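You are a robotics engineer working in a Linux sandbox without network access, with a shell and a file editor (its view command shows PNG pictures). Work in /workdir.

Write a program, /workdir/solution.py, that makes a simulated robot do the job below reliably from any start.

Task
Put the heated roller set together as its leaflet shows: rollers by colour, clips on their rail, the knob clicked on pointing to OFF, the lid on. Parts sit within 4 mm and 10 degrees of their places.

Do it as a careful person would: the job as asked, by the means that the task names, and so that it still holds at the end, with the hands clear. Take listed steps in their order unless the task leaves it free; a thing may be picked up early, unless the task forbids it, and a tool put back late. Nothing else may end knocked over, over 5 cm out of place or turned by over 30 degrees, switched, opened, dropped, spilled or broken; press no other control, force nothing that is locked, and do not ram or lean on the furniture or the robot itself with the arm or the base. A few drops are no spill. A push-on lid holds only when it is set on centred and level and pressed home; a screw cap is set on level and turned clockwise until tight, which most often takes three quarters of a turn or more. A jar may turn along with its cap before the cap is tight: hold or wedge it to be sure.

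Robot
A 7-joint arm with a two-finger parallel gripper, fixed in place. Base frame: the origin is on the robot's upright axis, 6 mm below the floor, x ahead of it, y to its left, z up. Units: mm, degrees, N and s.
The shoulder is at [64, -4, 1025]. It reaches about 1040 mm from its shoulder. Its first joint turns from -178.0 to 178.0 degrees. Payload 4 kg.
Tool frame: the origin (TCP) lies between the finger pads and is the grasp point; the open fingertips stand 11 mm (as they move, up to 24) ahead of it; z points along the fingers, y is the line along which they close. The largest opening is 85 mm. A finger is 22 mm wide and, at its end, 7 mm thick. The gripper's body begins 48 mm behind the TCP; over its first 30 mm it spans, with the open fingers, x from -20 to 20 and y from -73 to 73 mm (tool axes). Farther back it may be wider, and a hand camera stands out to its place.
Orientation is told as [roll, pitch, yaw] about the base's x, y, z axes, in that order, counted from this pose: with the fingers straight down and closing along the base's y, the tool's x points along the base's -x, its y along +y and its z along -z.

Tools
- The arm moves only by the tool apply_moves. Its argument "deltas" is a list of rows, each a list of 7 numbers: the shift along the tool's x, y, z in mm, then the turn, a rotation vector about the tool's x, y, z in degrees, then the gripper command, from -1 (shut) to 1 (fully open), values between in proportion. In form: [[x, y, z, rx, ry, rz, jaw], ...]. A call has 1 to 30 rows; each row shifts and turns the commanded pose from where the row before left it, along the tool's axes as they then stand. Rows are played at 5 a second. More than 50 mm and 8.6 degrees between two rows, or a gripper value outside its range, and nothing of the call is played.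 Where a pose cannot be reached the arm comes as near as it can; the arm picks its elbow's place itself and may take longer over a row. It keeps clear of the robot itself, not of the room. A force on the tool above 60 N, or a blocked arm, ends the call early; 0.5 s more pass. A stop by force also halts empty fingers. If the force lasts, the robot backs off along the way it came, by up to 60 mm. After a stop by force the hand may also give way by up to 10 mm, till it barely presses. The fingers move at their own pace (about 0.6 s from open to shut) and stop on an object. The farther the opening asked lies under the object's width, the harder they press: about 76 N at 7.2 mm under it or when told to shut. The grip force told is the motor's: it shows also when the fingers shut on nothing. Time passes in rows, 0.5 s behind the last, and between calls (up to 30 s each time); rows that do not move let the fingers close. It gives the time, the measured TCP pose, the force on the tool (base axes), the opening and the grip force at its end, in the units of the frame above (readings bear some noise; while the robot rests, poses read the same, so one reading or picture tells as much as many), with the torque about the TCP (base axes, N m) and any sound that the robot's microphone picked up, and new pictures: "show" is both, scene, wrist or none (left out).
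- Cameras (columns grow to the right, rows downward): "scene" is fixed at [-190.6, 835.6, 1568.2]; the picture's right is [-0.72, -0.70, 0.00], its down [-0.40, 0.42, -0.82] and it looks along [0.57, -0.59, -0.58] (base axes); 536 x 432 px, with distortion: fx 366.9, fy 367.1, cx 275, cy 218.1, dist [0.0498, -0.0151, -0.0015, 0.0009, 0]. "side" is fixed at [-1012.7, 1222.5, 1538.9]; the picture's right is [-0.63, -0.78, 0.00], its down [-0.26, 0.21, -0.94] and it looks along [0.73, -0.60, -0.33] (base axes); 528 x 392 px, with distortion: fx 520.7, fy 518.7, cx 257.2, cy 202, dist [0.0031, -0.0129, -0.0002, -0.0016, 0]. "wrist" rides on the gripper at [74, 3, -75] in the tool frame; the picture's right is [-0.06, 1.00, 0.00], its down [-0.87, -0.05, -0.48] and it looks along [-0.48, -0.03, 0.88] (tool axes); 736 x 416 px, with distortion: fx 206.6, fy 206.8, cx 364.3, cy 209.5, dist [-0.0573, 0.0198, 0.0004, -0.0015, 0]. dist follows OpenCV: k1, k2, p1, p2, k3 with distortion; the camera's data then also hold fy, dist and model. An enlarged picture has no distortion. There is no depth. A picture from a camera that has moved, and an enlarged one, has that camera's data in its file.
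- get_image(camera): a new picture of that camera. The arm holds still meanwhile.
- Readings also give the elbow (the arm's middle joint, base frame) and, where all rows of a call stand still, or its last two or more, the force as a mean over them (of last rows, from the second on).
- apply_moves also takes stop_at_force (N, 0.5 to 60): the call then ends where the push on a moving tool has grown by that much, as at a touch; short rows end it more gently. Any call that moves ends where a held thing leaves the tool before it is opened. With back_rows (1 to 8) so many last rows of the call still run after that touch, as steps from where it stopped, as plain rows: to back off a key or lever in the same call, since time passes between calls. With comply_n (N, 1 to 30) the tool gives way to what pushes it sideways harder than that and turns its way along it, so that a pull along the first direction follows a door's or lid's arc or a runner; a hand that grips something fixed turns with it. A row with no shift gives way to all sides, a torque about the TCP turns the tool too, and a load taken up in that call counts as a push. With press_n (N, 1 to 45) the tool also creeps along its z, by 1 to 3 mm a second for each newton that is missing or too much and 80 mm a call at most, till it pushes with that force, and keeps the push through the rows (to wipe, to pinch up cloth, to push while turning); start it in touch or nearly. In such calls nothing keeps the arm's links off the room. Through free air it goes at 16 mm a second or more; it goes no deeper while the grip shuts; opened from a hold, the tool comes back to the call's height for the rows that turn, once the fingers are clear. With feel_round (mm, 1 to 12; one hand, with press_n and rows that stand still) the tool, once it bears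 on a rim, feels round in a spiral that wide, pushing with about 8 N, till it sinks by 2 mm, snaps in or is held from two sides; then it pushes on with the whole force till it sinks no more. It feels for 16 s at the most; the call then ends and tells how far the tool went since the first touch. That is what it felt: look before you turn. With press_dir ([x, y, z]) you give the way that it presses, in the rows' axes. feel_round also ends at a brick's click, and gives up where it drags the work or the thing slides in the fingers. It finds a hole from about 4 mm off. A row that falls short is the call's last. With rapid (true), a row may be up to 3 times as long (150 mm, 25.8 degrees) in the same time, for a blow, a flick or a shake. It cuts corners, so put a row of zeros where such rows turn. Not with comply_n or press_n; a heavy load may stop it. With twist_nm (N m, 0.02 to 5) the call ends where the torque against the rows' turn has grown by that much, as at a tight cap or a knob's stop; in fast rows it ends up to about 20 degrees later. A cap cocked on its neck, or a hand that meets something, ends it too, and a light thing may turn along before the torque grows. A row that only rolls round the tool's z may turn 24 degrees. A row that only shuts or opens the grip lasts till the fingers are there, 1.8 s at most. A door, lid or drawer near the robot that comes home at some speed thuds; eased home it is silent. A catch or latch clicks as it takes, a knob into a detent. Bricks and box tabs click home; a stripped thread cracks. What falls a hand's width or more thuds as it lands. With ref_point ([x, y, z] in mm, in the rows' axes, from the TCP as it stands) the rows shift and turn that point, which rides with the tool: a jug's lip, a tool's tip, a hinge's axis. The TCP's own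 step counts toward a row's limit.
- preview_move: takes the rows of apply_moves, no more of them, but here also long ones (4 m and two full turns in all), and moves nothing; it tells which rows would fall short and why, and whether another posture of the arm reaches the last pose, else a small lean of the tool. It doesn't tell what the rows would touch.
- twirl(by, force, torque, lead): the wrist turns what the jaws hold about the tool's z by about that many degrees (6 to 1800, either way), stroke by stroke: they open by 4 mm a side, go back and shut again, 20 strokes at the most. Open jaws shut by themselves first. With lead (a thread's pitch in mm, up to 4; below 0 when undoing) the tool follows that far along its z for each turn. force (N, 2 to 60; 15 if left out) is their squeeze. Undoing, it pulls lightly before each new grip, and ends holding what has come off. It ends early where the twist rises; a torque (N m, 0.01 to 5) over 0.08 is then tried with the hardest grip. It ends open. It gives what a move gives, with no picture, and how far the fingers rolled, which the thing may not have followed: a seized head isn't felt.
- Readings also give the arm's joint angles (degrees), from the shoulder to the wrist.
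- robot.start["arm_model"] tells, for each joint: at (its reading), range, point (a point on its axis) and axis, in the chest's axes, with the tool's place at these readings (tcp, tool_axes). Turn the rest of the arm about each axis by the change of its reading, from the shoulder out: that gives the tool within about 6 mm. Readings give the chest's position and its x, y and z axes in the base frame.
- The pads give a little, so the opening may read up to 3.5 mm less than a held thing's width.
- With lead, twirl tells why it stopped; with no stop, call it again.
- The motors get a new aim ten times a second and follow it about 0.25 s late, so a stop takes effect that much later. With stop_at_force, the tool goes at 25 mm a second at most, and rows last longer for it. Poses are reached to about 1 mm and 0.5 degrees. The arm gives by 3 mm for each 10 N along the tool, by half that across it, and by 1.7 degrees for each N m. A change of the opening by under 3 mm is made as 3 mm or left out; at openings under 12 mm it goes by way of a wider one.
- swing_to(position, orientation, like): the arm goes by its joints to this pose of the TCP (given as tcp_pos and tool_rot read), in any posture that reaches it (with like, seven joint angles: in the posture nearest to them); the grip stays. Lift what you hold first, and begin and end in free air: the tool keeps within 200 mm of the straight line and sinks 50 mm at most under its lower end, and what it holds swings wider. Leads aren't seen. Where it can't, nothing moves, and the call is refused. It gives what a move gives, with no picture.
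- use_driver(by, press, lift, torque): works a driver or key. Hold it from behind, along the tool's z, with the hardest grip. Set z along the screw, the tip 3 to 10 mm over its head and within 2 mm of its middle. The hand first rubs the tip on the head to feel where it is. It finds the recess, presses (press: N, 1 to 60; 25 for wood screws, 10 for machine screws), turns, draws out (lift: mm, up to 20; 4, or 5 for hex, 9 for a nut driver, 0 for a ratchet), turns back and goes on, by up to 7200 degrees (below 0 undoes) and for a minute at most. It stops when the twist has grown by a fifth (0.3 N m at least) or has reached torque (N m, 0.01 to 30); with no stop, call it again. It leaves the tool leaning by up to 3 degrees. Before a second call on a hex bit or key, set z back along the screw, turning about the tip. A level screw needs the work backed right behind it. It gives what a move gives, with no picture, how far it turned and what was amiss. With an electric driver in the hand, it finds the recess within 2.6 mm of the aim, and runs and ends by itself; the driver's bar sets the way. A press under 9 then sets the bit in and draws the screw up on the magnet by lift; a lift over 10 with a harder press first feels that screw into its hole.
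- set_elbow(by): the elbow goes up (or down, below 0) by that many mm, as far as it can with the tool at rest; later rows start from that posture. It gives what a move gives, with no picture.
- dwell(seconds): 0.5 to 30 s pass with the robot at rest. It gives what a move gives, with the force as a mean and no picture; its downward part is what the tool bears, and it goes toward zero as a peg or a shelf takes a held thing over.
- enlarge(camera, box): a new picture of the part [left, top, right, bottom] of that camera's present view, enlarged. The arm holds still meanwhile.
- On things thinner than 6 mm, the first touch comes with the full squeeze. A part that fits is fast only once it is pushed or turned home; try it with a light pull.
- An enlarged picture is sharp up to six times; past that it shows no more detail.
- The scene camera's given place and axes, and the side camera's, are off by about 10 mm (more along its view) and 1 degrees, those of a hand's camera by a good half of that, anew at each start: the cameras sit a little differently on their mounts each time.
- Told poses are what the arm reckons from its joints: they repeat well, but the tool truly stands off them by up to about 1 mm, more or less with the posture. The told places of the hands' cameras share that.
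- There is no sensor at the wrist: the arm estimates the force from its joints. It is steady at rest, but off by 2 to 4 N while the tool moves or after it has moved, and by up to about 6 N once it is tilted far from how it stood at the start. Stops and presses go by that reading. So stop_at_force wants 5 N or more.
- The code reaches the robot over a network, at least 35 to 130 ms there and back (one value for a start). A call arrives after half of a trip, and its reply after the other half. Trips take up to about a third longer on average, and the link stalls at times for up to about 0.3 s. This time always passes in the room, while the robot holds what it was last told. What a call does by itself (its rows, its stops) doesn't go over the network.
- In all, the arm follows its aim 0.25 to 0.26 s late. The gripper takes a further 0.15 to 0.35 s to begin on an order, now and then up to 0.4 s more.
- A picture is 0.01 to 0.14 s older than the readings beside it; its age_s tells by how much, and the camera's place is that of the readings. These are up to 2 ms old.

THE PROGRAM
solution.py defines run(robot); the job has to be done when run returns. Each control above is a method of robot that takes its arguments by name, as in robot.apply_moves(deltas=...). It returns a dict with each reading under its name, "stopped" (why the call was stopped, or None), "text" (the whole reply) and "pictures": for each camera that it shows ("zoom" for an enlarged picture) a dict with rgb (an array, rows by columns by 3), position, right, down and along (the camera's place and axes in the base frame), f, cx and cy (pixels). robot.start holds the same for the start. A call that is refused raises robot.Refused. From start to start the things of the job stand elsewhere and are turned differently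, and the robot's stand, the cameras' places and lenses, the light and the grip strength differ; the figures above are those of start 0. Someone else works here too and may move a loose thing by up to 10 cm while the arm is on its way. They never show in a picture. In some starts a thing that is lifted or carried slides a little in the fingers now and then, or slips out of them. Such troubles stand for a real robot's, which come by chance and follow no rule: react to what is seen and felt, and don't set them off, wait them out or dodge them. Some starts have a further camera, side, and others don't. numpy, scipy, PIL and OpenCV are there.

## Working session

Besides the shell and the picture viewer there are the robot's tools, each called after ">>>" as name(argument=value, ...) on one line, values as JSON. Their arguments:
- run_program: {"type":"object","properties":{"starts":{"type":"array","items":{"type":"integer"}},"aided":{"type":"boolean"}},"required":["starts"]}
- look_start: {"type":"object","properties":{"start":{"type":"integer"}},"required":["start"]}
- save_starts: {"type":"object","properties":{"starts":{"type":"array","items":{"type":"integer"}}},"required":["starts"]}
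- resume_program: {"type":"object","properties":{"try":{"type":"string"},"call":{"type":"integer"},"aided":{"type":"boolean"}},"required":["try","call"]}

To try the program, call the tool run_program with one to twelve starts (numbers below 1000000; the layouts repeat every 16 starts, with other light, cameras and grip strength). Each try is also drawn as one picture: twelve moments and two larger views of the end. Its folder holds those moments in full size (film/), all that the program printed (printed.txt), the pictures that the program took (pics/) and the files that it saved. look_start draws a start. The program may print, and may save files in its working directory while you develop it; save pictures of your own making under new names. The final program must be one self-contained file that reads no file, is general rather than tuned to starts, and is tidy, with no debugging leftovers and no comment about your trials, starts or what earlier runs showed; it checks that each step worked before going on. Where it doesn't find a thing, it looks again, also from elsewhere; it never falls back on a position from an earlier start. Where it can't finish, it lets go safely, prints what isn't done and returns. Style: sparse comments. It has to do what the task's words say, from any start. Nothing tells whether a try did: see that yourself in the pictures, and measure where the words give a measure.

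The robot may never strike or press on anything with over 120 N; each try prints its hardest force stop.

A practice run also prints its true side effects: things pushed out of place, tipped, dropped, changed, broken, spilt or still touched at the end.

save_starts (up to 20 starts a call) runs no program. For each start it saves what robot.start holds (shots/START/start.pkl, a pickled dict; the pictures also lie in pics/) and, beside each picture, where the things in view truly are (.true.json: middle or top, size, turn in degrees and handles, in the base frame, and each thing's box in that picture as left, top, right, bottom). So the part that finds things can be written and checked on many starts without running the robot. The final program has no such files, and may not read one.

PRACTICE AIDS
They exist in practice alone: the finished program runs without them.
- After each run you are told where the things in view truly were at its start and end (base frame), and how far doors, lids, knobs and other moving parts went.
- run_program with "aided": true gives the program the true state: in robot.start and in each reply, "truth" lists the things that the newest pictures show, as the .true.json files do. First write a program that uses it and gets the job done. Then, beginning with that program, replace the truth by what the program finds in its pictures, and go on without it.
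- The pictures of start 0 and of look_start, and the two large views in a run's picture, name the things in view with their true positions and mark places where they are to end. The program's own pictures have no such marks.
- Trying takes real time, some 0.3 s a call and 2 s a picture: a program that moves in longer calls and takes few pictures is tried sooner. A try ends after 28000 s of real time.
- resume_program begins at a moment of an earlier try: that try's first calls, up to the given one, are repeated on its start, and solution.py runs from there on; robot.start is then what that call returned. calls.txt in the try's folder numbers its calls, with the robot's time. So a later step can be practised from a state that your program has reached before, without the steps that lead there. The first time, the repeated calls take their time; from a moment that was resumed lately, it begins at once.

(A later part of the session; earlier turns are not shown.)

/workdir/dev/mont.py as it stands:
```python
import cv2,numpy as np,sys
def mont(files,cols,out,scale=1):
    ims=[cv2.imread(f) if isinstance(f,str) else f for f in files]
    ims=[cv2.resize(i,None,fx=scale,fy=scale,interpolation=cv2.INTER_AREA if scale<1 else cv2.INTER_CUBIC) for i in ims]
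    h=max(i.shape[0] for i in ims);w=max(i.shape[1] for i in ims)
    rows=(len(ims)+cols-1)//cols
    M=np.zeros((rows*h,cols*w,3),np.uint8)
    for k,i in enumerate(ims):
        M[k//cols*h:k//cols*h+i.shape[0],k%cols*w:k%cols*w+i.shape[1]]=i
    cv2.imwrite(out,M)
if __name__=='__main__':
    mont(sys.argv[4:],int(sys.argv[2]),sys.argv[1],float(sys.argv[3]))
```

```bash
cd /workdir && cat src/c_vision.py
```

```text
# ---------------------------------------------------------------- vision

Fit = namedtuple('Fit', 'pose support')
Edges = namedtuple('Edges', 'points normals tangents cues')

# How far a fit may stray from its guess: three shifts (mm) and three turns (degrees).
FREE = (30, 30, 30, 10, 10, 10)
STANDING = (10, 10, 0.3, 0.02, 0.02, 20)
UPRIGHT = (10, 10, 1.5, 0.02, 0.02, 20)
SEATED = (5, 5, 0.5, 0.5, 0.5, 10)
IN_HAND = (3, 2, 0.1, 0.2, 1, 4)
SLID = (5, 2, 3, 0.2, 6, 4)


class View:
    """A picture with its camera. mount corrects the camera's told pose."""

    def __init__(self, picture, mount=np.eye(4), blockers=()):
        self.rgb = np.asarray(picture['rgb'], np.float32)
        self.size = np.array(self.rgb.shape[1::-1])
        self.focal = np.array([picture['f'], picture.get('fy', picture['f'])], float)
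        self.centre = np.array([picture['cx'], picture['cy']], float)
        self.distortion = picture.get('dist')
        axes = np.array([picture['right'], picture['down'], picture['along']], float).T
        self.told = frame(Rotation.from_matrix(axes).as_matrix(), picture['position'])
        self.pose = self.told @ mount
        self.eye = self.pose[:3, 3]
        self.blockers = list(blockers)
        self.clear = ~self.covered(self.blockers, 4)
        smooth = cv2.GaussianBlur(self.rgb, (0, 0), sigmaX=0.7, sigmaY=1.4)
        self.grain = float(np.quantile(norm(smooth[:, 2:] - smooth[:, :-2], axis=2), 0.4)) / 2

    def depth(self, points):
        return (np.asarray(points) - self.eye) @ self.pose[:3, 2]

    def project(self, points):
        local = (np.asarray(points) - self.eye) @ self.pose[:3, :3]
        flat = local[..., :2] / np.maximum(local[..., 2:], 1.0)
        if self.distortion is not None:
            k1, k2, p1, p2, k3 = self.distortion
            r2 = np.minimum((flat ** 2).sum(-1, keepdims=True), 9.0)
            skew = np.array([p2, p1])
            flat = flat * (1 + r2 * (k1 + r2 * (k2 + r2 * k3)) + 2 * (flat @ skew)[..., None]) + r2 * skew
        return flat * self.focal + self.centre

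    def inside(self, pixels, margin=5):
        return ((pixels >= margin) & (pixels < self.size - 1 - margin)).all(-1)

    def sample(self, pixels):
        pixels = np.clip(pixels, -10, 1e4).astype(np.float32)
        return cv2.remap(self.rgb, pixels[..., 0], pixels[..., 1], cv2.INTER_LINEAR, borderMode=cv2.BORDER_REPLICATE)

    def covered(self, models, margin=0):
        """Which pixels these models (pairs of shapes and pose) take up."""
        mask = np.zeros(self.rgb.shape[:2], np.uint8)
        for shapes, pose in models:
            for shape in shapes:
                outline = cv2.convexHull(self.project(carry(pose, shape.points)).clip(-3e4, 3e4).astype(np.int32))
                cv2.fillConvexPoly(mask, outline, 1)
        return cv2.dilate(mask, np.ones((2 * margin + 1,) * 2, np.uint8)) > 0

    def lookup(self, mask, points):
        pixels = self.project(points)
        inside = self.inside(pixels, 0)
        pixels = np.rint(pixels * inside[..., None]).astype(int)
        return mask[pixels[..., 1], pixels[..., 0]] & inside

    def plan(self, middle, span, step):
        """The picture redrawn on the level plane through middle: places, log colours, and which are in view."""
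        places = grid(span, step) + middle
        places = places.reshape(round(len(places) ** 0.5), -1, 3)
        return places, np.log(self.sample(self.project(places)) + 10), self.lookup(self.clear, places)

    def colour_share(self, logs, hue):
        """From 0 to 1: how clearly log colours have this hue, against the picture's own grey."""
        def chroma(values):
            return (values[..., 0] - values[..., 1]) + 1j * (values[..., 2] - values[..., 1])
        small = self.rgb[::4, ::4]
        seen, grey = chroma(np.log(small[small.mean(-1) >= 0.6 * small.mean()] + 10)), 0
        for width in (0.2, 0.15, 0.1, 0.1):
            grey = np.average(seen, weights=np.exp(-abs((seen - grey) / width) ** 2) + 1e-12)
        colour = chroma(logs) - grey * min(1, 0.15 / (abs(grey) + 1e-9))
        off = abs(wrap(np.angle(colour, deg=True) - hue))
        return np.clip((abs(colour) - 0.15) / 0.2, 0, 1) * np.clip((24 - off) / 12, 0, 1)


def visible_edges(view, shapes, pose, blockers=(), spacing=5.0):
    """Points along the outlines that the camera can see, in the model's own frame."""
    eye = carry(inv(pose), view.eye)
    pieces, owners = [np.zeros((0, 12))], [np.zeros(0, int)]
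    for index, shape in enumerate(shapes):
        local = carry(inv(view.pose) @ pose, shape.points)
        if shape.cue is None or local[:, 2].min() < 15:
            continue
        flat = (local[:, :2] / local[:, 2:] * view.focal).astype(np.float32)
        first = cv2.convexHull(flat, returnPoints=False)[:, 0]
        second = np.roll(first, -1)
        lengths = norm(flat[second] - flat[first], axis=1)
        ends = np.r_[0, np.cumsum(lengths)]
        stations = np.arange(spacing / 2, min(ends[-1], 8000), spacing)
        side = np.searchsorted(ends, stations) - 1
        a, b = shape.points[first[side]], shape.points[second[side]]
        normals = unit(np.cross(a - eye, b - eye))
        normals *= np.sign(((a - shape.middle) * normals).sum(1, keepdims=True))
        points = a + (b - a) * ((stations - ends[side]) / lengths[side])[:, None] + shape.rounding * normals
        piece = np.hstack([points, normals, unit(b - a), np.tile(shape.cue, (len(a), 1))])
        pieces.append(piece[view.inside(view.project(carry(pose, points)))])
        owners.append(np.full(len(pieces[-1]), index))
    table, owners = np.vstack(pieces), np.tile(np.concatenate(owners), 2)
    probes = np.vstack([table[:, :3] + 0.5 * table[:, 3:6], table[:, :3] - 0.5 * table[:, 3:6]])
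    hidden = np.zeros(len(probes), bool)
    behind = eye + 2 * (probes[:len(table)] - eye)
    inner = np.zeros(len(table), bool)
    for index, shape in enumerate(shapes):
        if shape.opaque:
            hidden |= shape.hides(eye, probes) & (owners != index)
            inner |= shape.hides(eye, behind)
    # In front of the thing itself an edge may be lighter or darker, and it shows no change of hue.
    inner &= np.array([shape.opaque for shape in shapes])[owners[:len(table)]]
    hidden[:len(table)] |= inner & (np.ptp(table[:, 9:], axis=1) > 0.5)
    table[inner, 9:] = EITHER
    for others, other_pose in [*view.blockers, *blockers]:
        change = inv(other_pose) @ pose
        other_eye, other_probes = carry(change, eye), carry(change, probes)
        for shape in others:
            if shape.opaque:
                hidden |= shape.hides(other_eye, other_probes)
    return Edges(*np.hsplit(table[~hidden.reshape(2, -1).any(0)], 4))


def edge_pixels(view, edges, pose):
    """Where edges lie in the picture, and their outward directions there."""
    pixels = view.project(carry(pose, edges.points))
    along = unit(view.project(carry(pose, edges.points + 0.1 * edges.tangents)) - pixels)
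    outward = view.project(carry(pose, edges.points + 0.1 * edges.normals)) - pixels
    return pixels, unit(outward - along * (outward * along).sum(1, keepdims=True))


def match_edges(view, edges, pose, reach):
    """For each model edge the best picture edge within reach pixels: its place, direction, and whether there is one."""
    pixels, outward = edge_pixels(view, edges, pose)
    steps = np.arange(-reach - 3, reach + 3.1, 0.5)
    lines = pixels[:, None] + steps[:, None] * outward[:, None]
    along = (outward[:, ::-1] * (1, -1))[:, None]
    profiles = np.mean([view.sample(lines + offset * along) for offset in (-2, -1, 0, 1, 2)], 0)
    slope = 2 * ndimage.gaussian_filter1d(profiles, 1.6, axis=1, order=1)
    relative = slope / (ndimage.gaussian_filter1d(profiles, 3, axis=1) + 12)
    contrast = np.where(edges.cues.any(1)[:, None], -(relative * edges.cues[:, None]).sum(2), norm(relative, axis=2) / 2)
    strength = norm(slope, axis=2)
    peaks = (strength >= np.roll(strength, 1, 1)) & (strength > np.roll(strength, -1, 1)) & (abs(steps) <= reach)
    peaks &= strength > 2.5 * view.grain
    merit = np.sqrt(np.where(peaks & (contrast > 0.015), contrast, 0)) * np.exp(-0.7 * (steps / reach) ** 2)
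    each, best = np.arange(len(pixels)), merit.argmax(1).clip(1, len(steps) - 2)
    before, peak, after = (strength[each, best + k] for k in (-1, 0, 1))
    offsets = steps[best] + np.clip(0.25 * (before - after) / np.minimum(before - 2 * peak + after, -1e-6), -0.5, 0.5)
    return pixels + offsets[:, None] * outward, outward, merit[each, best] > 0


def refine(view, shapes, guess, freedom=STANDING, blockers=(), reaches=(7, 4, 2.5), axes=np.eye(3)):
    """Fits a model's pose. Its support is the share of its visible edges that the picture bears out."""
    pivot = frame(axes, carry(guess, np.mean([s.middle for s in shapes], 0)))
    local = inv(pivot) @ guess
    prior, change, support = np.diag(1 / np.square(freedom, dtype=float)), np.zeros(6), 0.0

    def moved(by):
        return pivot @ shift(*by[:3]) @ turn(*by[3:]) @ local

    for reach in reaches:
        edges = visible_edges(view, shapes, moved(change), blockers, 4.0)
        if len(edges.points) < 12:
            return Fit(guess, 0.0)
        targets, outward, found = match_edges(view, edges, moved(change), reach)

        def misses(by):
            return ((view.project(carry(moved(by), edges.points)) - targets) * outward).sum(1)

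        slopes = np.stack([misses(change + nudge) - misses(change) for nudge in 0.01 * np.eye(6)], 1) / 0.01
        for tolerance in np.geomspace(reach / 2, max(reach / 6, 0.5), 5):
            miss = misses(change)
            weighted = slopes.T * (0.25 * found / (1 + (miss / tolerance) ** 2) ** 2)
            change = change - np.linalg.solve(weighted @ slopes + prior, weighted @ miss + prior @ change)
        support = float(np.mean(found & (abs(misses(change)) < 1.2)))
    return Fit(moved(change), support)


def search(view, shapes, poses, offsets, step, blockers=(), keep=3):
    """Tries each pose at each offset (step mm apart) against the picture's gradients; gives the best few."""
    blur = max(1.0, 0.5 * step * view.focal[0] / max(view.depth(poses[0][:3, 3]), 50))
    logs = cv2.GaussianBlur(np.log(view.rgb + 10), (0, 0), blur)
    gradient = np.stack([cv2.Sobel(logs, -1, 1, 0), cv2.Sobel(logs, -1, 0, 1)], 2) * (blur / 8)
    gradient[~view.clear] = 0
    results = []
    for pose in poses:
        edges = visible_edges(view, shapes, pose, blockers, max(4.0, 1.5 * blur))
        if len(edges.points) < 12:
            continue
        edges = Edges(*(column[::1 + len(column) // 300] for column in edges))
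        outward = edge_pixels(view, edges, pose)[1]
        pixels = view.project(carry(pose, edges.points) + offsets[:, None])
        inside = view.inside(pixels, 0)
        pixels = np.rint(pixels * inside[..., None]).astype(int)
        signed = edges.cues.any(1)
        cues = np.where(signed[:, None], edges.cues, LIGHT).astype(np.float32)
        slope = np.einsum('opdc,pc->opd', gradient[pixels[..., 1], pixels[..., 0]], cues)
        across = -(slope * outward).sum(2)
        agreement = np.where(signed, across, 2 * abs(across) - norm(slope, axis=2)) / (norm(slope, axis=2) + 0.03)
        scores = (agreement * inside).mean(1)
        results.append(Fit(shift(*offsets[scores.argmax()]) @ pose, float(scores.max())))
    return sorted(results, key=lambda fit: -fit.support)[:keep]


def best_fit(fits):
    return max(fits, key=lambda fit: fit.support, default=Fit(np.eye(4), 0.0))


def locate(view, shapes, guess, span, step, yaws, freedom=STANDING, blockers=()):
    """Seeks a model within span of a guess and at these further yaws, from coarse to fine."""
    fits = []
    nudges = np.arange(-1, 2) * (yaws[1] - yaws[0]) / 3
    for rough in search(view, shapes, [spun(guess, yaw) for yaw in yaws], grid(span, step), step, blockers):
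        poses = [spun(rough.pose, yaw) for yaw in nudges]
        for close in search(view, shapes, poses, grid(1.3 * step, step / 3), step / 3, blockers, 1):
            fits.append(refine(view, shapes, close.pose, freedom, blockers))
        if best_fit(fits).support > 0.85:
            break
    return best_fit(fits)


def summits(image, apart, count):
    rows, columns = np.nonzero((image == ndimage.maximum_filter(image, apart)) & (image > 0))
    order = np.argsort(-image[rows, columns])[:count]
    return rows[order], columns[order]


def find_rings(view, shapes, middle, span):
    """The pose that an empty heater of nominal size would need to show this pattern of rings."""
    places, logs, inside = view.plan(middle, span, 1.0)
    spots = np.array([[complex(x, row.y) for x in POST_X] for row in ROWS])
    radii = norm(grid(32, 1), axis=1).reshape(65, 65)
    guesses = []
    for zoom in np.geomspace(0.6, 1.35, 11):
        answers = []
        for row in ROWS:
            off = radii - zoom * (row.radius - 0.3)
            narrow, wide = np.exp(-(off / 2) ** 2), np.exp(-(off / 5) ** 2)
            answer = cv2.filter2D(logs @ np.float32(row.cue), -1, narrow / narrow.sum() - wide / wide.sum())
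            answers.append(answer * inside)
        rows, columns = summits(answers[1], 15, 14)
        peaks = columns + 1j * rows
        answers = np.sqrt(ndimage.maximum_filter(np.array(answers), (1, 3, 3)).clip(0))
        for a in peaks:
            for b in peaks:
                for i, j in ((0, 1), (1, 2), (2, 3), (0, 2), (1, 3), (0, 3)):
                    factor = (b - a) / (POST_X[j] - POST_X[i])
                    if abs(abs(factor) / zoom - 1) < 0.06:
                        seen = a + factor * (spots - POST_X[i])
                        r, c = (np.rint(v).astype(int).clip(0, len(places) - 1) for v in (seen.imag, seen.real))
                        guesses.append((answers[np.arange(3)[:, None], r, c].mean(), a - factor * POST_X[i], factor))
    fits = []
    for _, origin, factor in sorted(guesses, key=lambda guess: -guess[0])[:3]:
        place = places[0, 0] + (origin.real, origin.imag, 0)
        guess = shift(*(view.eye + (place - view.eye) / abs(factor))) @ turn(z=np.angle(factor, deg=True))
        fits.append(refine(view, shapes, guess, FREE, reaches=(6, 4, 3, 2.5)))
    return best_fit(fits)


def calibrate(sightings):
    """Camera mount, heater pose and size of the set from views with their nominal heater poses; also each view's misfit."""
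    marks = np.vstack([rectangle(0, DECK_Y, 0, 100, 75), rectangle(0, 0, POST_Z / 2, 50, 40)])

    def unpack(x):
        return shift(*x[:3]) @ turn(*x[3:6]), shift(*x[6:9]) @ turn(z=x[9]), x[10]

    def misses(x):
        mount, heater, size = unpack(x)
        return np.array([(carry(inv(view.told @ mount) @ heater, size * marks)
                          - size * carry(inv(view.pose) @ pose, marks)) * (1, 1, 0.4) for view, pose in sightings])

    def residuals(x):
        return np.r_[misses(x).ravel() / 0.5, x[:6] / (4, 4, 9, 0.6, 0.6, 0.6), (x[10] - 0.93) / 0.1]

    first = sightings[0][1]
    x = least_squares(residuals, np.r_[np.zeros(6), first[:3, 3], bearing(first[:, 0]), 1.0], x_scale='jac').x
    return (*unpack(x), norm(misses(x), axis=2).mean(1))


def coloured_patch(view, height):
    """Roughly where purple and pink lie close together, or None."""
    places, logs, inside = view.plan(np.array([0, 0, height]), 1000, 4.0)
    purple, pink = (ndimage.gaussian_filter(view.colour_share(logs, row.hue) * inside, 12) for row in ROWS[:2])
    both = np.sqrt(purple * pink)
    return places[np.unravel_index(both.argmax(), both.shape)] if both.max() > 0.01 else None




def find_parts(view, kind, floor, span, blockers=()):
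    """Upright parts of one kind within span of a place on their floor, found by the figures on their tops."""
    places, logs, inside = view.plan(floor + (0, 0, kind.height), span, 0.8)
    logs = cv2.GaussianBlur(logs, (0, 0), 1.0)
    inside = ndimage.binary_erosion(inside & ~view.lookup(view.covered(blockers), places), iterations=2)
    sinks = []
    for figure in kind.top:
        slope = np.array(np.gradient(logs @ np.float32(figure.cue)))
        field = inside * slope / (norm(slope, axis=0) + 0.03)
        sinks.append(-np.gradient(field[0], axis=0) - np.gradient(field[1], axis=1))
    yaws, scores = range(0, kind.period, 10), []
    for yaw in yaws:
        answers = []
        for figure, sink in zip(kind.top, sinks):
            outline = carry(turn(z=yaw), figure.points)[:, :2].astype(np.float32) / 0.8
            fine = cv2.fillConvexPoly(np.zeros((255, 255), np.float32), np.rint(5 * outline + 127).astype(np.int32), 1.0)
            kernel = cv2.resize(fine, (51, 51), interpolation=cv2.INTER_AREA) / cv2.arcLength(outline, True)
            answers.append(cv2.filter2D(sink, -1, kernel).clip(0))
        scores.append(np.sqrt(np.prod(answers, 0)))
    scores, found = np.array(scores), []
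    for row, column in zip(*summits(scores.max(0) - 0.42, 15, len(kind.seats) + 4)):
        guess = shift(*places[row, column, :2], floor[2]) @ turn(z=yaws[scores[:, row, column].argmax()])
        if all(norm((guess - other.pose)[:2, 3]) > 1.3 * kind.radius for other in found):
            others = [*blockers, *((kind.shapes, fit.pose) for fit in found)]
            fit = refine(view, kind.shapes, guess, UPRIGHT, others, (4, 3, 2.5))
            support = (fit.support + scores[:, row, column].max()) / 2
            if support > 0.62:
                found.append(Fit(fit.pose, support))
    return sorted(found, key=lambda fit: -fit.support)
```

```bash
cd /workdir && cat src/d_arm.py src/e_job.py
```

```text
# ---------------------------------------------------------------- the arm

class Arm:
    """Moves to absolute tool poses and takes hand camera pictures."""

    def __init__(self, robot):
        self.robot, self.reading = robot, robot.start
        self.aim, self.opening = self.tool, 85.0
        self.mount = np.eye(4)
        self.lens = robot.start['pictures']['wrist']
        self.told_camera = inv(self.tool) @ View(self.lens).told
        model = robot.start['arm_model']
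        joints = np.array(model['point']) + robot.start['chest position']
        self.shoulder = np.r_[joints[0, :2], joints[1, 2]]
        self.links = norm(joints[3] - joints[1]), norm(joints[5] - joints[3])
        self.hand = norm(np.subtract(model['tcp'], model['point'][5]))

    @property
    def tool(self):
        axes = Rotation.from_euler('xyz', self.reading['tool_rot'], degrees=True).as_matrix()
        return frame(axes, self.reading['tcp_pos']) @ DOWN

    @property
    def width(self):
        return self.reading['grip_width']

    @property
    def holding(self):
        return self.reading['grip_force'] > 8 and self.width > self.opening + 1

    def easy_yaw(self, place):
        """The yaw that puts the last joint in the middle of its range."""
        return bearing(place[:2] - self.shoulder[:2]) - 180

    def wrist(self, pose):
        return pose[:3, 3] - self.hand * pose[:3, 2]

    def split(self, pose):
        """A tool orientation as its yaw from the easy one and the lean that remains."""
        axes = pose @ DOWN
        yaw = bearing((axes[0, 0] + axes[1, 1], axes[1, 0] - axes[0, 1]))
        return wrap(yaw - self.easy_yaw(self.wrist(pose))), turn_vector(turn(z=-yaw) @ axes)

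    def slack(self, pose):
        """How far a pose keeps within the arm's reach (mm) and the wrist's ranges (degrees): the least of these."""
        span = self.wrist(pose) - self.shoulder
        upper, lower = self.links
        bend = np.arccos(np.clip((lower ** 2 + span @ span - upper ** 2) / (2 * lower * norm(span)), -1, 1))
        slope = np.arctan2(span[2], norm(span[:2])) - bend
        forearm = np.r_[unit(span[:2]) * np.cos(slope), np.sin(slope)]
        flexion = np.degrees(np.arccos(np.clip(forearm @ pose[:3, 2], -1, 1)))
        return min(upper + lower - 12 - norm(span), norm(span) - 262, 108 - flexion, 135 - abs(self.split(pose)[0]))

    def path(self, start, goal, pace, eased):
        """Poses up to pace mm apart. The wrist turns the way round that its last joint allows."""
        (twist0, lean0), (twist1, lean1) = self.split(start), self.split(goal)
        easy = self.easy_yaw(self.wrist(start))
        sweep = wrap(self.easy_yaw(self.wrist(goal)) - easy) + twist1 - twist0
        count = max(norm((goal - start)[:3, 3]) / pace, np.hypot(sweep, norm(lean1 - lean0)) / 7.5)
        strides = np.r_[0.4, np.ones(int(count + 0.2)), 0.4] if eased else np.ones(int(count) + 1)
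        return [self.drawn_in(shift(*(start + t * (goal - start))[:3, 3]) @ turn(z=easy + twist0 + t * sweep)
                              @ turn(*(lean0 + t * (lean1 - lean0))) @ DOWN) for t in np.cumsum(strides) / strides.sum()]

    def drawn_in(self, pose):
        """The pose, shifted level toward the robot if it lies beyond reach."""
        span = self.wrist(pose) - self.shoulder
        excess = norm(span[:2]) - np.sqrt(max((sum(self.links) - 6) ** 2 - span[2] ** 2, 0))
        return shift(*-max(excess, 0) * unit(span[:2])) @ pose

    def play(self, steps, **options):
        jaw = float(np.clip(self.opening / 42.5 - 1, -1, 1))
        rows = [[*map(float, step[:3, 3]), *map(float, turn_vector(step)), jaw] for step in steps]
        self.reading = self.robot.apply_moves(deltas=rows, show='none', **options)

    def move(self, *goals, pace=45.0, touch=None, rest=0):
        """Goes to each goal in turn; False if a push of touch newtons stopped it first."""
        poses = [self.aim]
        for goal in goals:
            poses += [*self.path(poses[-1], goal, pace, not touch), self.drawn_in(goal)]
        poses = poses[:-1] + poses[-1:] * rest
        for first in range(0, len(poses) - 1, 30):
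            leg = poses[first:first + 31]
            self.play([inv(a) @ b for a, b in zip(leg, leg[1:])], **({'stop_at_force': touch} if touch else {}))
            self.aim, stopped = leg[-1], self.reading['stopped']
            if touch and stopped and 'as was asked' in stopped:
                way = unit((leg[-1] - leg[0])[:3, 3])
                self.aim = shift(*way * (way @ (self.tool - self.aim)[:3, 3])) @ self.aim
                return False
            if stopped or 'out of reach' in self.reading['text']:
                self.aim = self.tool
                raise Trouble(stopped or 'a pose was out of reach')
        if rest and not touch:
            error = inv(self.aim) @ self.tool
            share = 1.0 if norm(error[:3, 3]) > 2.5 or norm(turn_vector(error)) > 1.5 else 0.3
            note('RESYNC', error) if share == 1 else None
            self.aim = self.aim @ shift(*share * error[:3, 3]) @ turn(*share * turn_vector(error))
        return True

    def ease(self):
        """Takes the push off what the tool bears on."""
        if self.tool[2, 3] > self.aim[2, 3] + 2.5:
            self.move(shift(z=self.tool[2, 3] - self.aim[2, 3] - 0.5) @ self.aim, pace=6)

    def grip(self, opening):
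        self.opening = opening
        self.play([np.eye(4)] * 3)

    def rise(self, height, pace=30.0):
        if height > self.aim[2, 3] + 1:
            self.move(raised(self.aim, height), pace=pace)

    def unfold(self, toward, height):
        """Takes up the elbow-up posture, facing a place."""
        yaw = self.easy_yaw(toward)
        like = [wrap(yaw + 180), 20, 0, 90, 0, 70, 0]
        for radius, lift in ((430, 0), (480, 60), (380, 120), (520, 160)):
            place = np.r_[self.shoulder[:2] + radius * unit(toward[:2] - self.shoulder[:2]), height + lift]
            try:
                self.reading = self.robot.swing_to(position=place.tolist(), orientation=[0, 0, wrap(yaw)], like=like)
            except self.robot.Refused:
                continue
            self.aim = self.tool if self.reading['stopped'] else hand_pose(place, yaw)
            return
        raise Trouble('the arm could not take up its working posture')

    def travel(self, goal, height):
        """Goes to the goal, crossing at no less than this height."""
        self.move(*(raised(pose, height) for pose in (self.aim, goal) if pose[2, 3] < height - 1), goal, rest=2)

    def viewpoint(self, target, distance, twist=0.0, lean=15.0):
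        """A tool pose within reach from which the camera sees the target clear of the fingers."""
        sight = self.told_camera[:3, 3] + distance * turn(y=-17)[:3, 2]
        for attempt in range(12):
            pose = hand_pose(target, self.easy_yaw(target) + twist * 0.92 ** attempt, lean + 4 * attempt) @ shift(*-sight)
            if self.slack(pose) > 5:
                break
        return self.drawn_in(pose)

    def look(self, points):
        """An enlarged picture that takes in these points."""
        camera = self.tool @ self.told_camera
        wide = View(dict(self.lens, position=camera[:3, 3], right=camera[:3, 0], down=camera[:3, 1],
                         along=camera[:3, 2]), self.mount)
        pixels = wide.project(points).clip(0, wide.size)
        half = np.maximum(np.ptp(pixels, axis=0), wide.size[1] / 6) / 2
        middle = np.clip((pixels.min(0) + pixels.max(0)) / 2, half, wide.size - half)
        box = [int(round(v)) for v in (*(middle - half), *(middle + half))]
        picture = self.robot.enlarge(camera='wrist', box=box)['pictures']['zoom']
        return View(picture, self.mount, [(finger_shapes(self.width), self.tool)])




# ---------------------------------------------------------------- the job

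Plan = namedtuple('Plan', 'merit pose grasp seat spin')


class Job:
    def __init__(self, robot):
        self.arm = Arm(robot)
        self.pictures = robot.start['pictures']
        self.heater = self.tray = self.taken_at = None
        self.size, self.kinds = 1.0, make_kinds(1.0)
        self.heater_model, self.tray_model, self.body = heater_shapes(), tray_shapes(), []
        self.done = {kind.name: set() for kind in self.kinds}
        self.loose = []
        self.safe_height = self.arm.tool[2, 3]

    # ------------------------------------------------------------ looking

    def spot(self, x, y, z):
        return carry(self.heater, self.size * np.array([x, y, z]))

    def look_at(self, middle, radius, distance, twist=0.0, lean=15.0):
        self.arm.travel(self.arm.viewpoint(middle, distance, twist, lean), self.safe_height)
        return self.arm.look(circle(*middle, radius))

    def first_sighting(self):
        arm = self.arm
        level = arm.tool[2, 3] - 270
        cameras = sorted(self.pictures, key=lambda name: name != 'wrist')
        hints = [coloured_patch(View(self.pictures[name]), level) for name in cameras]
        places = [hint for hint in hints if hint is not None and 300 < norm(hint[:2]) < 1000]
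        places += [carry(turn(z=angle), (620, 0, level)) for angle in (0, 50, 100, -50, -100)]
        arm.rise(level + 350)
        arm.unfold(places[0], level + 350)
        for place in places:
            view = self.look_at(place, 330, 430)
            fit = find_rings(view, self.heater_model, place, 480)
            note('first', *fit)
            if fit.support > 0.7:
                return view, fit.pose
        raise Trouble('the heater was not found')

    def measure(self):
        """Finds the heater from several sides, which also tells its size and how the hand camera sits."""
        sightings = [self.first_sighting()]
        sides = ((0, 340, 0, 15), (-110, 290, 85, -5), (110, 290, -85, -5), (90, 250, -20, 25), (-90, 260, 20, 0))
        for aside, distance, twist, lean in sides * 3:
            self.arm.mount, self.heater, self.size, misfits = calibrate(sightings)
            note('cal', self.arm.mount, self.heater @ shift(y=-27 * self.size), self.size * 252, misfits)
            if misfits.max() > 1.2:
                sightings = sightings[-1:]
                self.heater = sightings[0][1]
            elif len(sightings) > len(sides):
                break
            self.safe_height = self.heater[2, 3] + 130
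            view = self.look_at(self.spot(aside, -20, 0), 130 + abs(aside), distance, twist, lean)
            fit = find_rings(view, self.heater_model, self.heater[:3, 3], 260)
            note('fit', *fit)
            if fit.support > 0.7:
                sightings.append((view, fit.pose))
        else:
            raise Trouble('the heater could not be measured')
        self.kinds = make_kinds(self.size)
        self.heater_model, self.tray_model = scaled(heater_shapes(), self.size), scaled(tray_shapes(), self.size)
        self.body = scaled([Shape(cuboid(0, -27, 126, 117, TABLE_Z, PANEL_Z)),
                            Shape(cuboid(0, DECK_Y, 113.3, 88.6, PANEL_Z, 0))], self.size)
        self.safe_height = self.spot(0, 0, ROLLER_HEIGHT)[2] + 45

    def seated(self):
        return [(kind.shapes, self.heater @ kind.seats[seat]) for kind in self.kinds for seat in self.done[kind.name]]

    def obstacles(self, without=None):
        table = Shape(cuboid(0, 0, 2000, 2000, -300, self.size * TABLE_Z - 1))
        models = [([*self.heater_model, *self.body, table], self.heater), *self.seated()]
        if self.tray is not None:
            models.append(([*self.tray_model, *scaled(tray_walls(), self.size)], self.tray))
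        return models + [(shapes, pose) for shapes, pose in self.loose if pose is not without]

    def follow_heater(self, view, blockers=()):
        """Updates the heater's pose from a picture, if it is still about where it was."""
        fit = refine(view, self.heater_model, self.heater, STANDING, [*self.seated(), *blockers], (10, 5, 3, 2.5))
        note('heater', inv(self.heater) @ fit.pose, fit.support)
        if fit.support > 0.55:
            self.heater = shift(*fit.pose[:3, 3]) @ turn(z=bearing(fit.pose[:, 0]))
        return fit.support > 0.55

    def seek_heater(self, held=None):
        for twist in (0, 60, -60):
            view = self.look_at(self.spot(0, -20, 0), 240, 380, twist)
            blockers = [(held[0], self.arm.tool @ held[1])] if held else []
            shapes = self.heater_model + [Shape(carry(inv(self.heater) @ pose, s.points), s.cue, s.rounding, s.opaque)
                                          for model, pose in self.seated() for s in model]
            fit = locate(view, shapes, self.heater, 130, 6, range(-40, 41, 5), STANDING, blockers)
            note('seek heater', inv(self.heater) @ fit.pose, fit.support)
            if fit.support > 0.55:
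                self.heater = fit.pose
                return
        raise Trouble('the heater was not found again')

    def seek_tray(self):
        for x, y, twist in ((300, -40, 60), (300, -40, 0), (380, 60, -50), (-300, -40, 0)):
            view = self.look_at(self.spot(x, y, TABLE_Z), 280, 440, twist)
            fit = locate(view, self.tray_model, shift(*self.spot(x, y, TABLE_Z)), 170, 10, range(0, 360, 6))
            fit = best_fit([fit, refine(view, self.tray_model, spun(fit.pose, 180))])
            note('seek tray', inv(self.heater) @ fit.pose, fit.support)
            if fit.support > 0.45:
                self.tray = fit.pose
                return
        raise Trouble('the tray was not found')

    def find_in_tray(self, kind):
        """Yields the poses of such parts, view by view: first where they belong in the tray, then farther round."""
        home = {'clip': (-38, -96, 100), 'knob': (80, -100, 80)}.get(kind.name, (0, 45, 150))
        for (x, y, radius), twist in ((home, 0), (home, 70), ((0, 0, 200), -50), ((0, 0, 300), 20)):
            if self.tray is None:
                self.seek_tray()
            floor = carry(self.tray, self.size * np.array([x, y, TRAY_Z - TABLE_Z]))
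            radius *= self.size
            view = self.look_at(floor + (0, 0, kind.height), radius, np.clip(2.2 * radius, 250, 420), twist)
            blockers, self.loose = [(self.body, self.heater), *self.seated()], []
            for other in self.kinds[:-1]:
                left = len(other.seats) - len(self.done[other.name])
                if left and other.height >= kind.height:
                    fits = find_parts(view, other, floor, radius + 20, blockers)[:left]
                    note('found', other.name, *[f.support for f in fits])
                    self.loose += [(other.shapes, fit.pose) for fit in fits]
            tray = refine(view, self.tray_model, self.tray, STANDING, self.loose)
            note('tray', inv(self.tray) @ tray.pose, tray.support)
            if tray.support < 0.35:
                self.seek_tray()
            yield [pose for shapes, pose in self.loose if shapes is kind.shapes]

    def find_lid(self, kind):
        self.loose = []
        for x, y, twist in ((-300, -40, 0), (-300, -40, -50), (-380, 60, 0), (-330, -160, 40), (0, -200, 0), (300, -40, 0)):
            view = self.look_at(self.spot(x, y, 0), 260, 400, twist)
            fit = locate(view, kind.shapes, shift(*self.spot(x, y, TABLE_Z)), 170, 10, range(0, 180, 6))
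            note('lid', inv(self.heater) @ fit.pose, fit.support)
            yield [fit.pose] if fit.support > 0.6 else []

    # ------------------------------------------------------------ planning

    def lifted(self, pose):
        """A part's pose, raised till it clears the rollers on the heater."""
        return raised(pose, self.spot(0, 0, ROLLER_HEIGHT)[2] + 12)

    def merits(self, kind, pose, grasps, play):
        """How well the hand can hold a part at this pose by each grasp; below 0 it cannot."""
        arm = self.arm
        slack = np.array([min(arm.slack(pose @ grasp), arm.slack(self.lifted(pose) @ grasp)) for grasp in grasps])
        merits = np.full(len(grasps), -99.0)
        if slack.max() > 0:
            tools = [pose @ grasp for grasp, room in zip(grasps, slack) if room > 0]
            gaps = clearances(hand_points(kind.width + play), tools, self.obstacles(pose))
            merits[slack > 0] = np.minimum(gaps, 2.5 + np.minimum(slack[slack > 0], 40) / 16)
        return merits

    def plan(self, kind, poses):
        """The best choice of part, grasp and seat, or None."""
        choices = [(yaw, lean, depth) for yaw in kind.grip_yaws for lean in range(0, 56, 11) for depth in kind.depths]
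        grasps = [hand_pose((0, 0, kind.height - depth / 2), yaw, lean) @ shift(z=depth / 2 - fingertip(kind.width))
                  for yaw, lean, depth in choices]
        costs = np.array([0.06 * lean + 0.25 * (kind.depths[0] - depth) for _, lean, depth in choices])
        seat = min(set(range(len(kind.seats))) - self.done[kind.name])
        spins = range(0, 360, kind.period)
        placing = [self.merits(kind, self.heater @ kind.seats[seat] @ turn(z=spin), grasps, RELEASE) for spin in spins]
        plans = []
        for pose in poses:
            picking = self.merits(kind, pose, grasps, APPROACH)
            for spin, merits in zip(spins, placing):
                worst = np.minimum(picking, merits)
                total = np.where(worst > -0.5, worst + 0.2 * (picking + merits) - costs, -np.inf)
                if total.max() > -np.inf:
                    plans.append(Plan(total.max(), pose, grasps[total.argmax()], seat, spin))
                    note('  option', choices[total.argmax()], spin, picking[total.argmax()], merits[total.argmax()], total.max())
        return max(plans, key=lambda plan: plan.merit, default=None)

    def choose(self, kind):
        seen = False
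        for poses in (self.find_lid if kind.name == 'lid' else self.find_in_tray)(kind):
            plan = self.plan(kind, poses) if poses else None
            if plan:
                return plan
            seen = seen or bool(poses)
        raise Trouble(f'no {kind.name} could be ' + ('gripped' if seen else 'found'))

    # ------------------------------------------------------------ handling

    def look_close(self, kind, pose, margin):
        return self.arm.look(carry(pose, cylinder(0, 0, kind.radius + margin, 0, kind.height)))

    def pick(self, kind, plan):
        """Takes the part up; gives its pose in the tool's frame."""
        arm, pose = self.arm, plan.pose
        over = shift(z=kind.depths[0] + 14)
        arm.opening = kind.width + APPROACH
        arm.travel(over @ pose @ plan.grasp, max(self.safe_height, pose[2, 3] + kind.height + 45))
        fit = refine(self.look_close(kind, pose, 20), kind.shapes, pose, UPRIGHT, self.obstacles(pose), (12, 7, 4, 2.5))
        note('hover', inv(pose) @ fit.pose, fit.support, 'z', (fit.pose[2, 3] - self.heater[2, 3]) / self.size)
        if fit.support < 0.5:
            raise Trouble(f'the {kind.name} was no longer where it had been seen')
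        goal = fit.pose @ plan.grasp
        if norm((goal - arm.aim)[:2, 3]) > 1.5:
            arm.move(over @ goal)
        if not arm.move(goal, pace=5, touch=7):
            raise Trouble(f'the fingers met something beside the {kind.name}')
        arm.grip(kind.width - kind.squeeze)
        note('gripped', inv(goal) @ arm.tool, arm.width - kind.width, arm.reading['grip_force'], arm.reading['joint angles'])
        if not arm.holding or abs(arm.width - kind.width) > 4:
            arm.grip(kind.width + APPROACH)
            raise Trouble(f'the fingers missed the {kind.name}')
        self.taken_at = arm.aim
        held = inv(plan.grasp)
        held[::2, 3] = (inv(arm.tool) @ fit.pose)[::2, 3]
        arm.move(shift(z=22) @ arm.aim, pace=10)
        return held

    def feel_in_hand(self, view, kind, held):
        """How the part lies in the fingers now; it may have slid or tipped between the pads."""
        tool = self.arm.tool
        fit = refine(view, kind.shapes, tool @ held, IN_HAND, (), (10, 6, 4, 2.5), tool[:3, :3])
        pads = shift(z=fingertip(kind.width) - 5)
        poses = [tool @ pads @ turn(y=angle) @ inv(pads) @ held for angle in range(-18, 19, 3)]
        for guess in search(view, kind.shapes, poses, grid(12, 0.6, tool[:3, :3].T[::2]), 0.6, keep=2):
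            slid = refine(view, kind.shapes, guess.pose, SLID, (), (7, 4, 2.5), tool[:3, :3])
            if slid.support > fit.support + 0.08:
                note('SLID', fit.support, slid.support)
                fit = slid
        note('in hand', inv(pads) @ inv(tool) @ fit.pose @ inv(held) @ pads, fit.support, 'foot', inv(tool @ held) @ fit.pose)
        return inv(tool) @ fit.pose if fit.support > 0.3 else held

    def aim_at_seat(self, kind, seat, held):
        """Hovers over the seat and measures both the heater and how the part lies in the fingers."""
        arm = self.arm
        for _ in range(4):
            goal = self.lifted(self.heater @ seat) @ inv(held)
            arm.travel(goal, goal[2, 3])
            if not arm.holding:
                raise Trouble(f'the {kind.name} slipped out')
            view = arm.look(np.vstack([carry(arm.tool @ held, cylinder(0, 0, kind.radius + 6, 0, kind.height)),
                                       carry(self.heater @ seat, circle(0, 0, 0, 55))]))
            held = self.feel_in_hand(view, kind, held)
            if self.follow_heater(view, [(kind.shapes, arm.tool @ held)]):
                return held
            self.seek_heater((kind.shapes, held))
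        raise Trouble('the heater was not seen clearly')

    def slide_on(self, kind, goal, force):
        """Lowers the held part onto its seat; False if it does not get there."""
        arm = self.arm
        arm.move(shift(z=kind.entry + 8) @ goal, pace=20)
        free = arm.move(shift(z=-1.5) @ goal, pace=4.5, touch=force)
        gap = arm.tool[2, 3] - goal[2, 3]
        note('inserted', free, 'gap', gap, inv(goal) @ arm.tool, arm.reading['wrist_force'])
        if kind.name != 'knob':
            return gap < 3
        for force in (20, 35, 50):
            if 'snap' in arm.reading['text'] or gap > kind.entry - 2:
                break
            arm.move(shift(z=-0.55 * force) @ goal, pace=2, touch=force)
            note('pressed', arm.tool[2, 3] - goal[2, 3], arm.reading['wrist_force'])
        return 'snap' in arm.reading['text']

    def place(self, kind, plan, held):
        arm, seat = self.arm, kind.seats[plan.seat] @ turn(z=plan.spin)
        for aside, force in ((0, 10), (0, 14), (1.2, 14), (-1.2, 14)):
            held = self.aim_at_seat(kind, seat, held)
            if self.slide_on(kind, self.heater @ shift(y=aside) @ seat @ inv(held), force):
                return self.let_go(kind)
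        raise Trouble(f'the {kind.name} would not go onto its seat')

    def let_go(self, kind):
        self.arm.ease()
        self.arm.grip(self.arm.width + RELEASE)
        self.arm.move(shift(z=kind.depths[0] + 25) @ self.arm.aim, pace=14, rest=2)

    def is_seated(self, kind, seat):
        for twist in (None, 0, 70):
            if twist is None:
                view = self.look_close(kind, self.heater @ seat, 20)
            else:
                view = self.look_at((self.heater @ seat)[:3, 3], kind.radius + 70, kind.radius + 230, twist)
                if not self.follow_heater(view, [(kind.shapes, self.heater @ seat)]):
                    self.seek_heater()
                    continue
            others = [(self.heater_model, self.heater), *self.seated()]
            fit = refine(view, kind.shapes, self.heater @ seat, SEATED, others, (10, 6, 4, 2.5))
            error = inv(self.heater @ seat) @ fit.pose
            note('CHECK', kind.name, error, fit.support)
            if fit.support > 0.45 and norm(error[:3, 3]) < 3.5 and norm(turn_vector(error)) < 8:
                return True
        return False

    def back_off(self, kind):
        """After a failed step: puts back what is held and takes the hand up."""
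        arm = self.arm
        if arm.holding:
            arm.travel(shift(z=25) @ self.taken_at, self.safe_height + kind.height)
            arm.move(shift(z=-3) @ self.taken_at, pace=4, touch=8)
            self.let_go(kind)
        arm.rise(self.safe_height)

    def fit_all(self, kind):
        failures = 0
        while len(self.done[kind.name]) < len(kind.seats):
            try:
                plan = self.choose(kind)
                self.place(kind, plan, self.pick(kind, plan))
                if not self.is_seated(kind, kind.seats[plan.seat]):
                    raise Trouble(f'the {kind.name} is not seen on its seat')
                self.done[kind.name].add(plan.seat)
                failures = 0
            except Trouble as trouble:
                note('TROUBLE', trouble, self.arm.tool, self.arm.width)
                self.back_off(kind)
                failures += 1
                if failures == 3:
                    raise

    def assemble(self):
        self.measure()
        for kind in self.kinds:
            self.fit_all(kind)


def run(robot):
    job = Job(robot)
    try:
        job.assemble()
    except Trouble as trouble:
        print(trouble)
    job.arm.rise(job.safe_height + 80)
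```

```bash
cd /workdir && cat dev/tail.py dev/lib.py dev/show.py dev/build.sh; ls runs dev
```

```text
_run = run


def run(robot):
    import pickle, time
    log = []

    def slim(r):
        r = dict(r)
        r['pictures'] = {c: {k: v for k, v in p.items() if k != 'rgb'} for c, p in (r.get('pictures') or {}).items()}
        return r

    class Tap:
        start, Refused = robot.start, robot.Refused

        def __getattr__(self, name):
            def call(**kw):
                try:
                    r = getattr(robot, name)(**kw)
                except robot.Refused as e:
                    log.append((name, kw, str(e)))
                    note('REFUSED', name, e)
                    raise
                log.append((name, kw, slim(r)))
                N[0] += 1
                extra = [l for l in r['text'].split('\n') if not l.startswith(('clock', 'tcp_pos', 'tool_rot', 'wrist_f', 'torque', 'grip_', 'joint', 'elbow', 'chest', 'mean force', 'joints'))]
                if extra and name != 'enlarge':
                    note('  !', name, r.get('tcp_pos'), r.get('wrist_force'), r.get('grip_width'), [e[:170] for e in extra])
                return r
            return call
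    t0 = time.time()
    fits = []
    globals()['_refine'] = refine

    def spy(view, shapes, guess, freedom=STANDING, *a, **k):
        import sys
        fit = _refine(view, shapes, guess, freedom, *a, **k)
        who = sys._getframe(1).f_code.co_name
        if who not in ('locate', 'find_rings', '<genexpr>', '<listcomp>'):
            fits.append((N[0], who, len(shapes), shapes[0].extent, guess, fit.pose, fit.support))
        return fit
    globals()['refine'] = spy
    init = Job.__init__
    jobs = []

    def keep(self, robot):
        jobs.append(self)
        init(self, robot)
    Job.__init__ = keep
    try:
        _run(Tap())
    finally:
        note('real', round(time.time() - t0), 'cpu', round(time.process_time()))
        pickle.dump((jobs[0].arm.mount, jobs[0].heater, jobs[0].size), open('cal.pkl', 'wb'))
        pickle.dump(fits, open('fits.pkl', 'wb'))
        pickle.dump((slim(robot.start), log), open('log.pkl', 'wb'))


N = [0]


def note(*a):
    def f(v):
        if isinstance(v, np.ndarray) and v.shape == (4, 4):
            return f'<{v[0, 3]:.1f} {v[1, 3]:.1f} {v[2, 3]:.1f} | ' + ' '.join(f'{x:.1f}' for x in turn_vector(v)) + '>'
        if isinstance(v, np.ndarray):
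            return str(v.round(2).tolist())
        return f'{v:.2f}' if isinstance(v, (float, np.floating)) else str(v)
    with open('notes.txt', 'a') as h:
        h.write(f'[{N[0]}] ' + ' '.join(f(v) for v in a) + '\n')
import glob,json,pickle,sys,os,time
src=''.join(open(f).read() for f in sorted(glob.glob('/workdir/src/*.py')))
exec(compile(src,'all','exec'))
sys.path.insert(0,'/workdir/dev')
from mont import mont
def pic(path):
    d=json.load(open(path.replace('.png','.json')))
    d['rgb']=cv2.imread(path)[...,::-1]
    return d
def tool_of(r):
    return frame(Rotation.from_euler('xyz', r['tool_rot'], degrees=True).as_matrix(), r['tcp_pos']) @ DOWN
def views(run,mount=None):
    cal=pickle.load(open(f'{run}/cal.pkl','rb'))
    start,log=pickle.load(open(f'{run}/log.pkl','rb'))
    en=[];last=start
    for n,k,r in log:
        if not isinstance(r,dict): continue
        last={**last,**r}
        if n=='enlarge': en.append(last)
    fs=sorted(glob.glob(f'{run}/pics/*_zoom.png'),key=lambda f:int(os.path.basename(f).split('_')[0]))
    out=[]
    for f,r in zip(fs[-len(en):],en):
        v=View(pic(f),cal[0],[(finger_shapes(r['grip_width']),tool_of(r))]); v.tool=tool_of(r); v.file=f; v.reading=r
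        out.append(v)
    return cal,out
def fmt(v):
    return f'<{v[0, 3]:.1f} {v[1, 3]:.1f} {v[2, 3]:.1f} | ' + ' '.join(f'{x:.1f}' for x in turn_vector(v)) + '>'
def canvas(view,k=2,gain=None):
    im=view.rgb[...,::-1]
    gain=gain or 110/im.mean()
    return cv2.resize((im*gain).clip(0,255).astype(np.uint8),None,fx=k,fy=k,interpolation=cv2.INTER_CUBIC)
def draw(im,view,shapes,pose,col=(0,255,0),k=2,blockers=(),label=None):
    e=visible_edges(view,shapes,pose,blockers,3)
    for p in view.project(carry(pose,e.points)):
        q=((p+0.5)*k-0.5).round().astype(int)
        if 0<=q[1]<im.shape[0] and 0<=q[0]<im.shape[1]: im[q[1],q[0]]=col
    if label:
        q=(view.project(pose[:3,3])*k).astype(int)
        cv2.putText(im,label,tuple(map(int,q)),0,0.45,(0,255,255),1)
def truth(n):
    return json.load(open(f'/workdir/shots/{n%16}/pics/000_scene.true.json'))['things']

def view_at(run,call,mount=None):
    if mount is None: mount=pickle.load(open(f'{run}/cal.pkl','rb'))[0]
    start,log=pickle.load(open(f'{run}/log.pkl','rb'))
    last=start;k=0
    for n,kw,r in [l for l in log if isinstance(l[2],dict)][:call]:
        last={**last,**r}; k+=n=='enlarge'
    fs=sorted(glob.glob(f'{run}/pics/*_zoom.png'),key=lambda f:int(os.path.basename(f).split('_')[0]))
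    v=View(pic(fs[k-1]),mount,[(finger_shapes(last['grip_width']),tool_of(last))]); v.tool=tool_of(last); v.file=fs[k-1]; v.reading=last
    return v
exec(open('/workdir/dev/lib.py').read())
# show.py cols scale run:call[,call] ...
cols,scale=int(sys.argv[1]),float(sys.argv[2]); ims=[]
for a in sys.argv[3:]:
    run,calls=a.split(':'); run='/workdir/runs/'+run.replace('_','_start')
    mount,heater,s=pickle.load(open(run+'/cal.pkl','rb')); fits=pickle.load(open(run+'/fits.pkl','rb'))
    M=[k.shapes for k in make_kinds(s)]+[scaled(heater_shapes(),s),scaled(tray_shapes(),s)]
    for c in calls.split(','):
        raw=c.endswith('r'); c=int(c.rstrip('r'))
        v=view_at(run,c); im=canvas(v,scale)
        for call,who,n,ext,guess,pose,sup in fits:
            if call==c and not raw:
                sh=min(M,key=lambda m:abs(m[0].extent-ext)+abs(len(m)-n))
                draw(im,v,sh,pose,k=scale)
        cv2.putText(im,f'{a.split(":")[0]}:{c}',(4,14),0,0.5,(0,255,255),1); ims.append(im)
mont(ims,cols,'/tmp/m.png')
#!/bin/bash
# build.sh dev|final
cd /workdir
if [ "$1" = dev ]; then cat src/*.py dev/tail.py > solution.py; else cat src/*.py | grep -v '^ *note(' > solution.py; fi
python3 -m py_compile solution.py && python3 -m pyflakes solution.py 2>/dev/null; wc -l solution.py
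dev:
base.py
build.sh
geo.py
h1.pkl
h2.pkl
lib.py
mont.py
show.py
stitch.py
survey.py
t1.py
t2.py
t3.py
t4.py
t5.py
t6.py
t7.py
t8.py
tail.py

runs:
002_start0
003_start0
005_start0
006_start1
006_start12
006_start13
006_start15
006_start2
006_start4
006_start6
006_start8
007_start0
008_start1
008_start2
008_start3
008_start4
008_start5
008_start6
```

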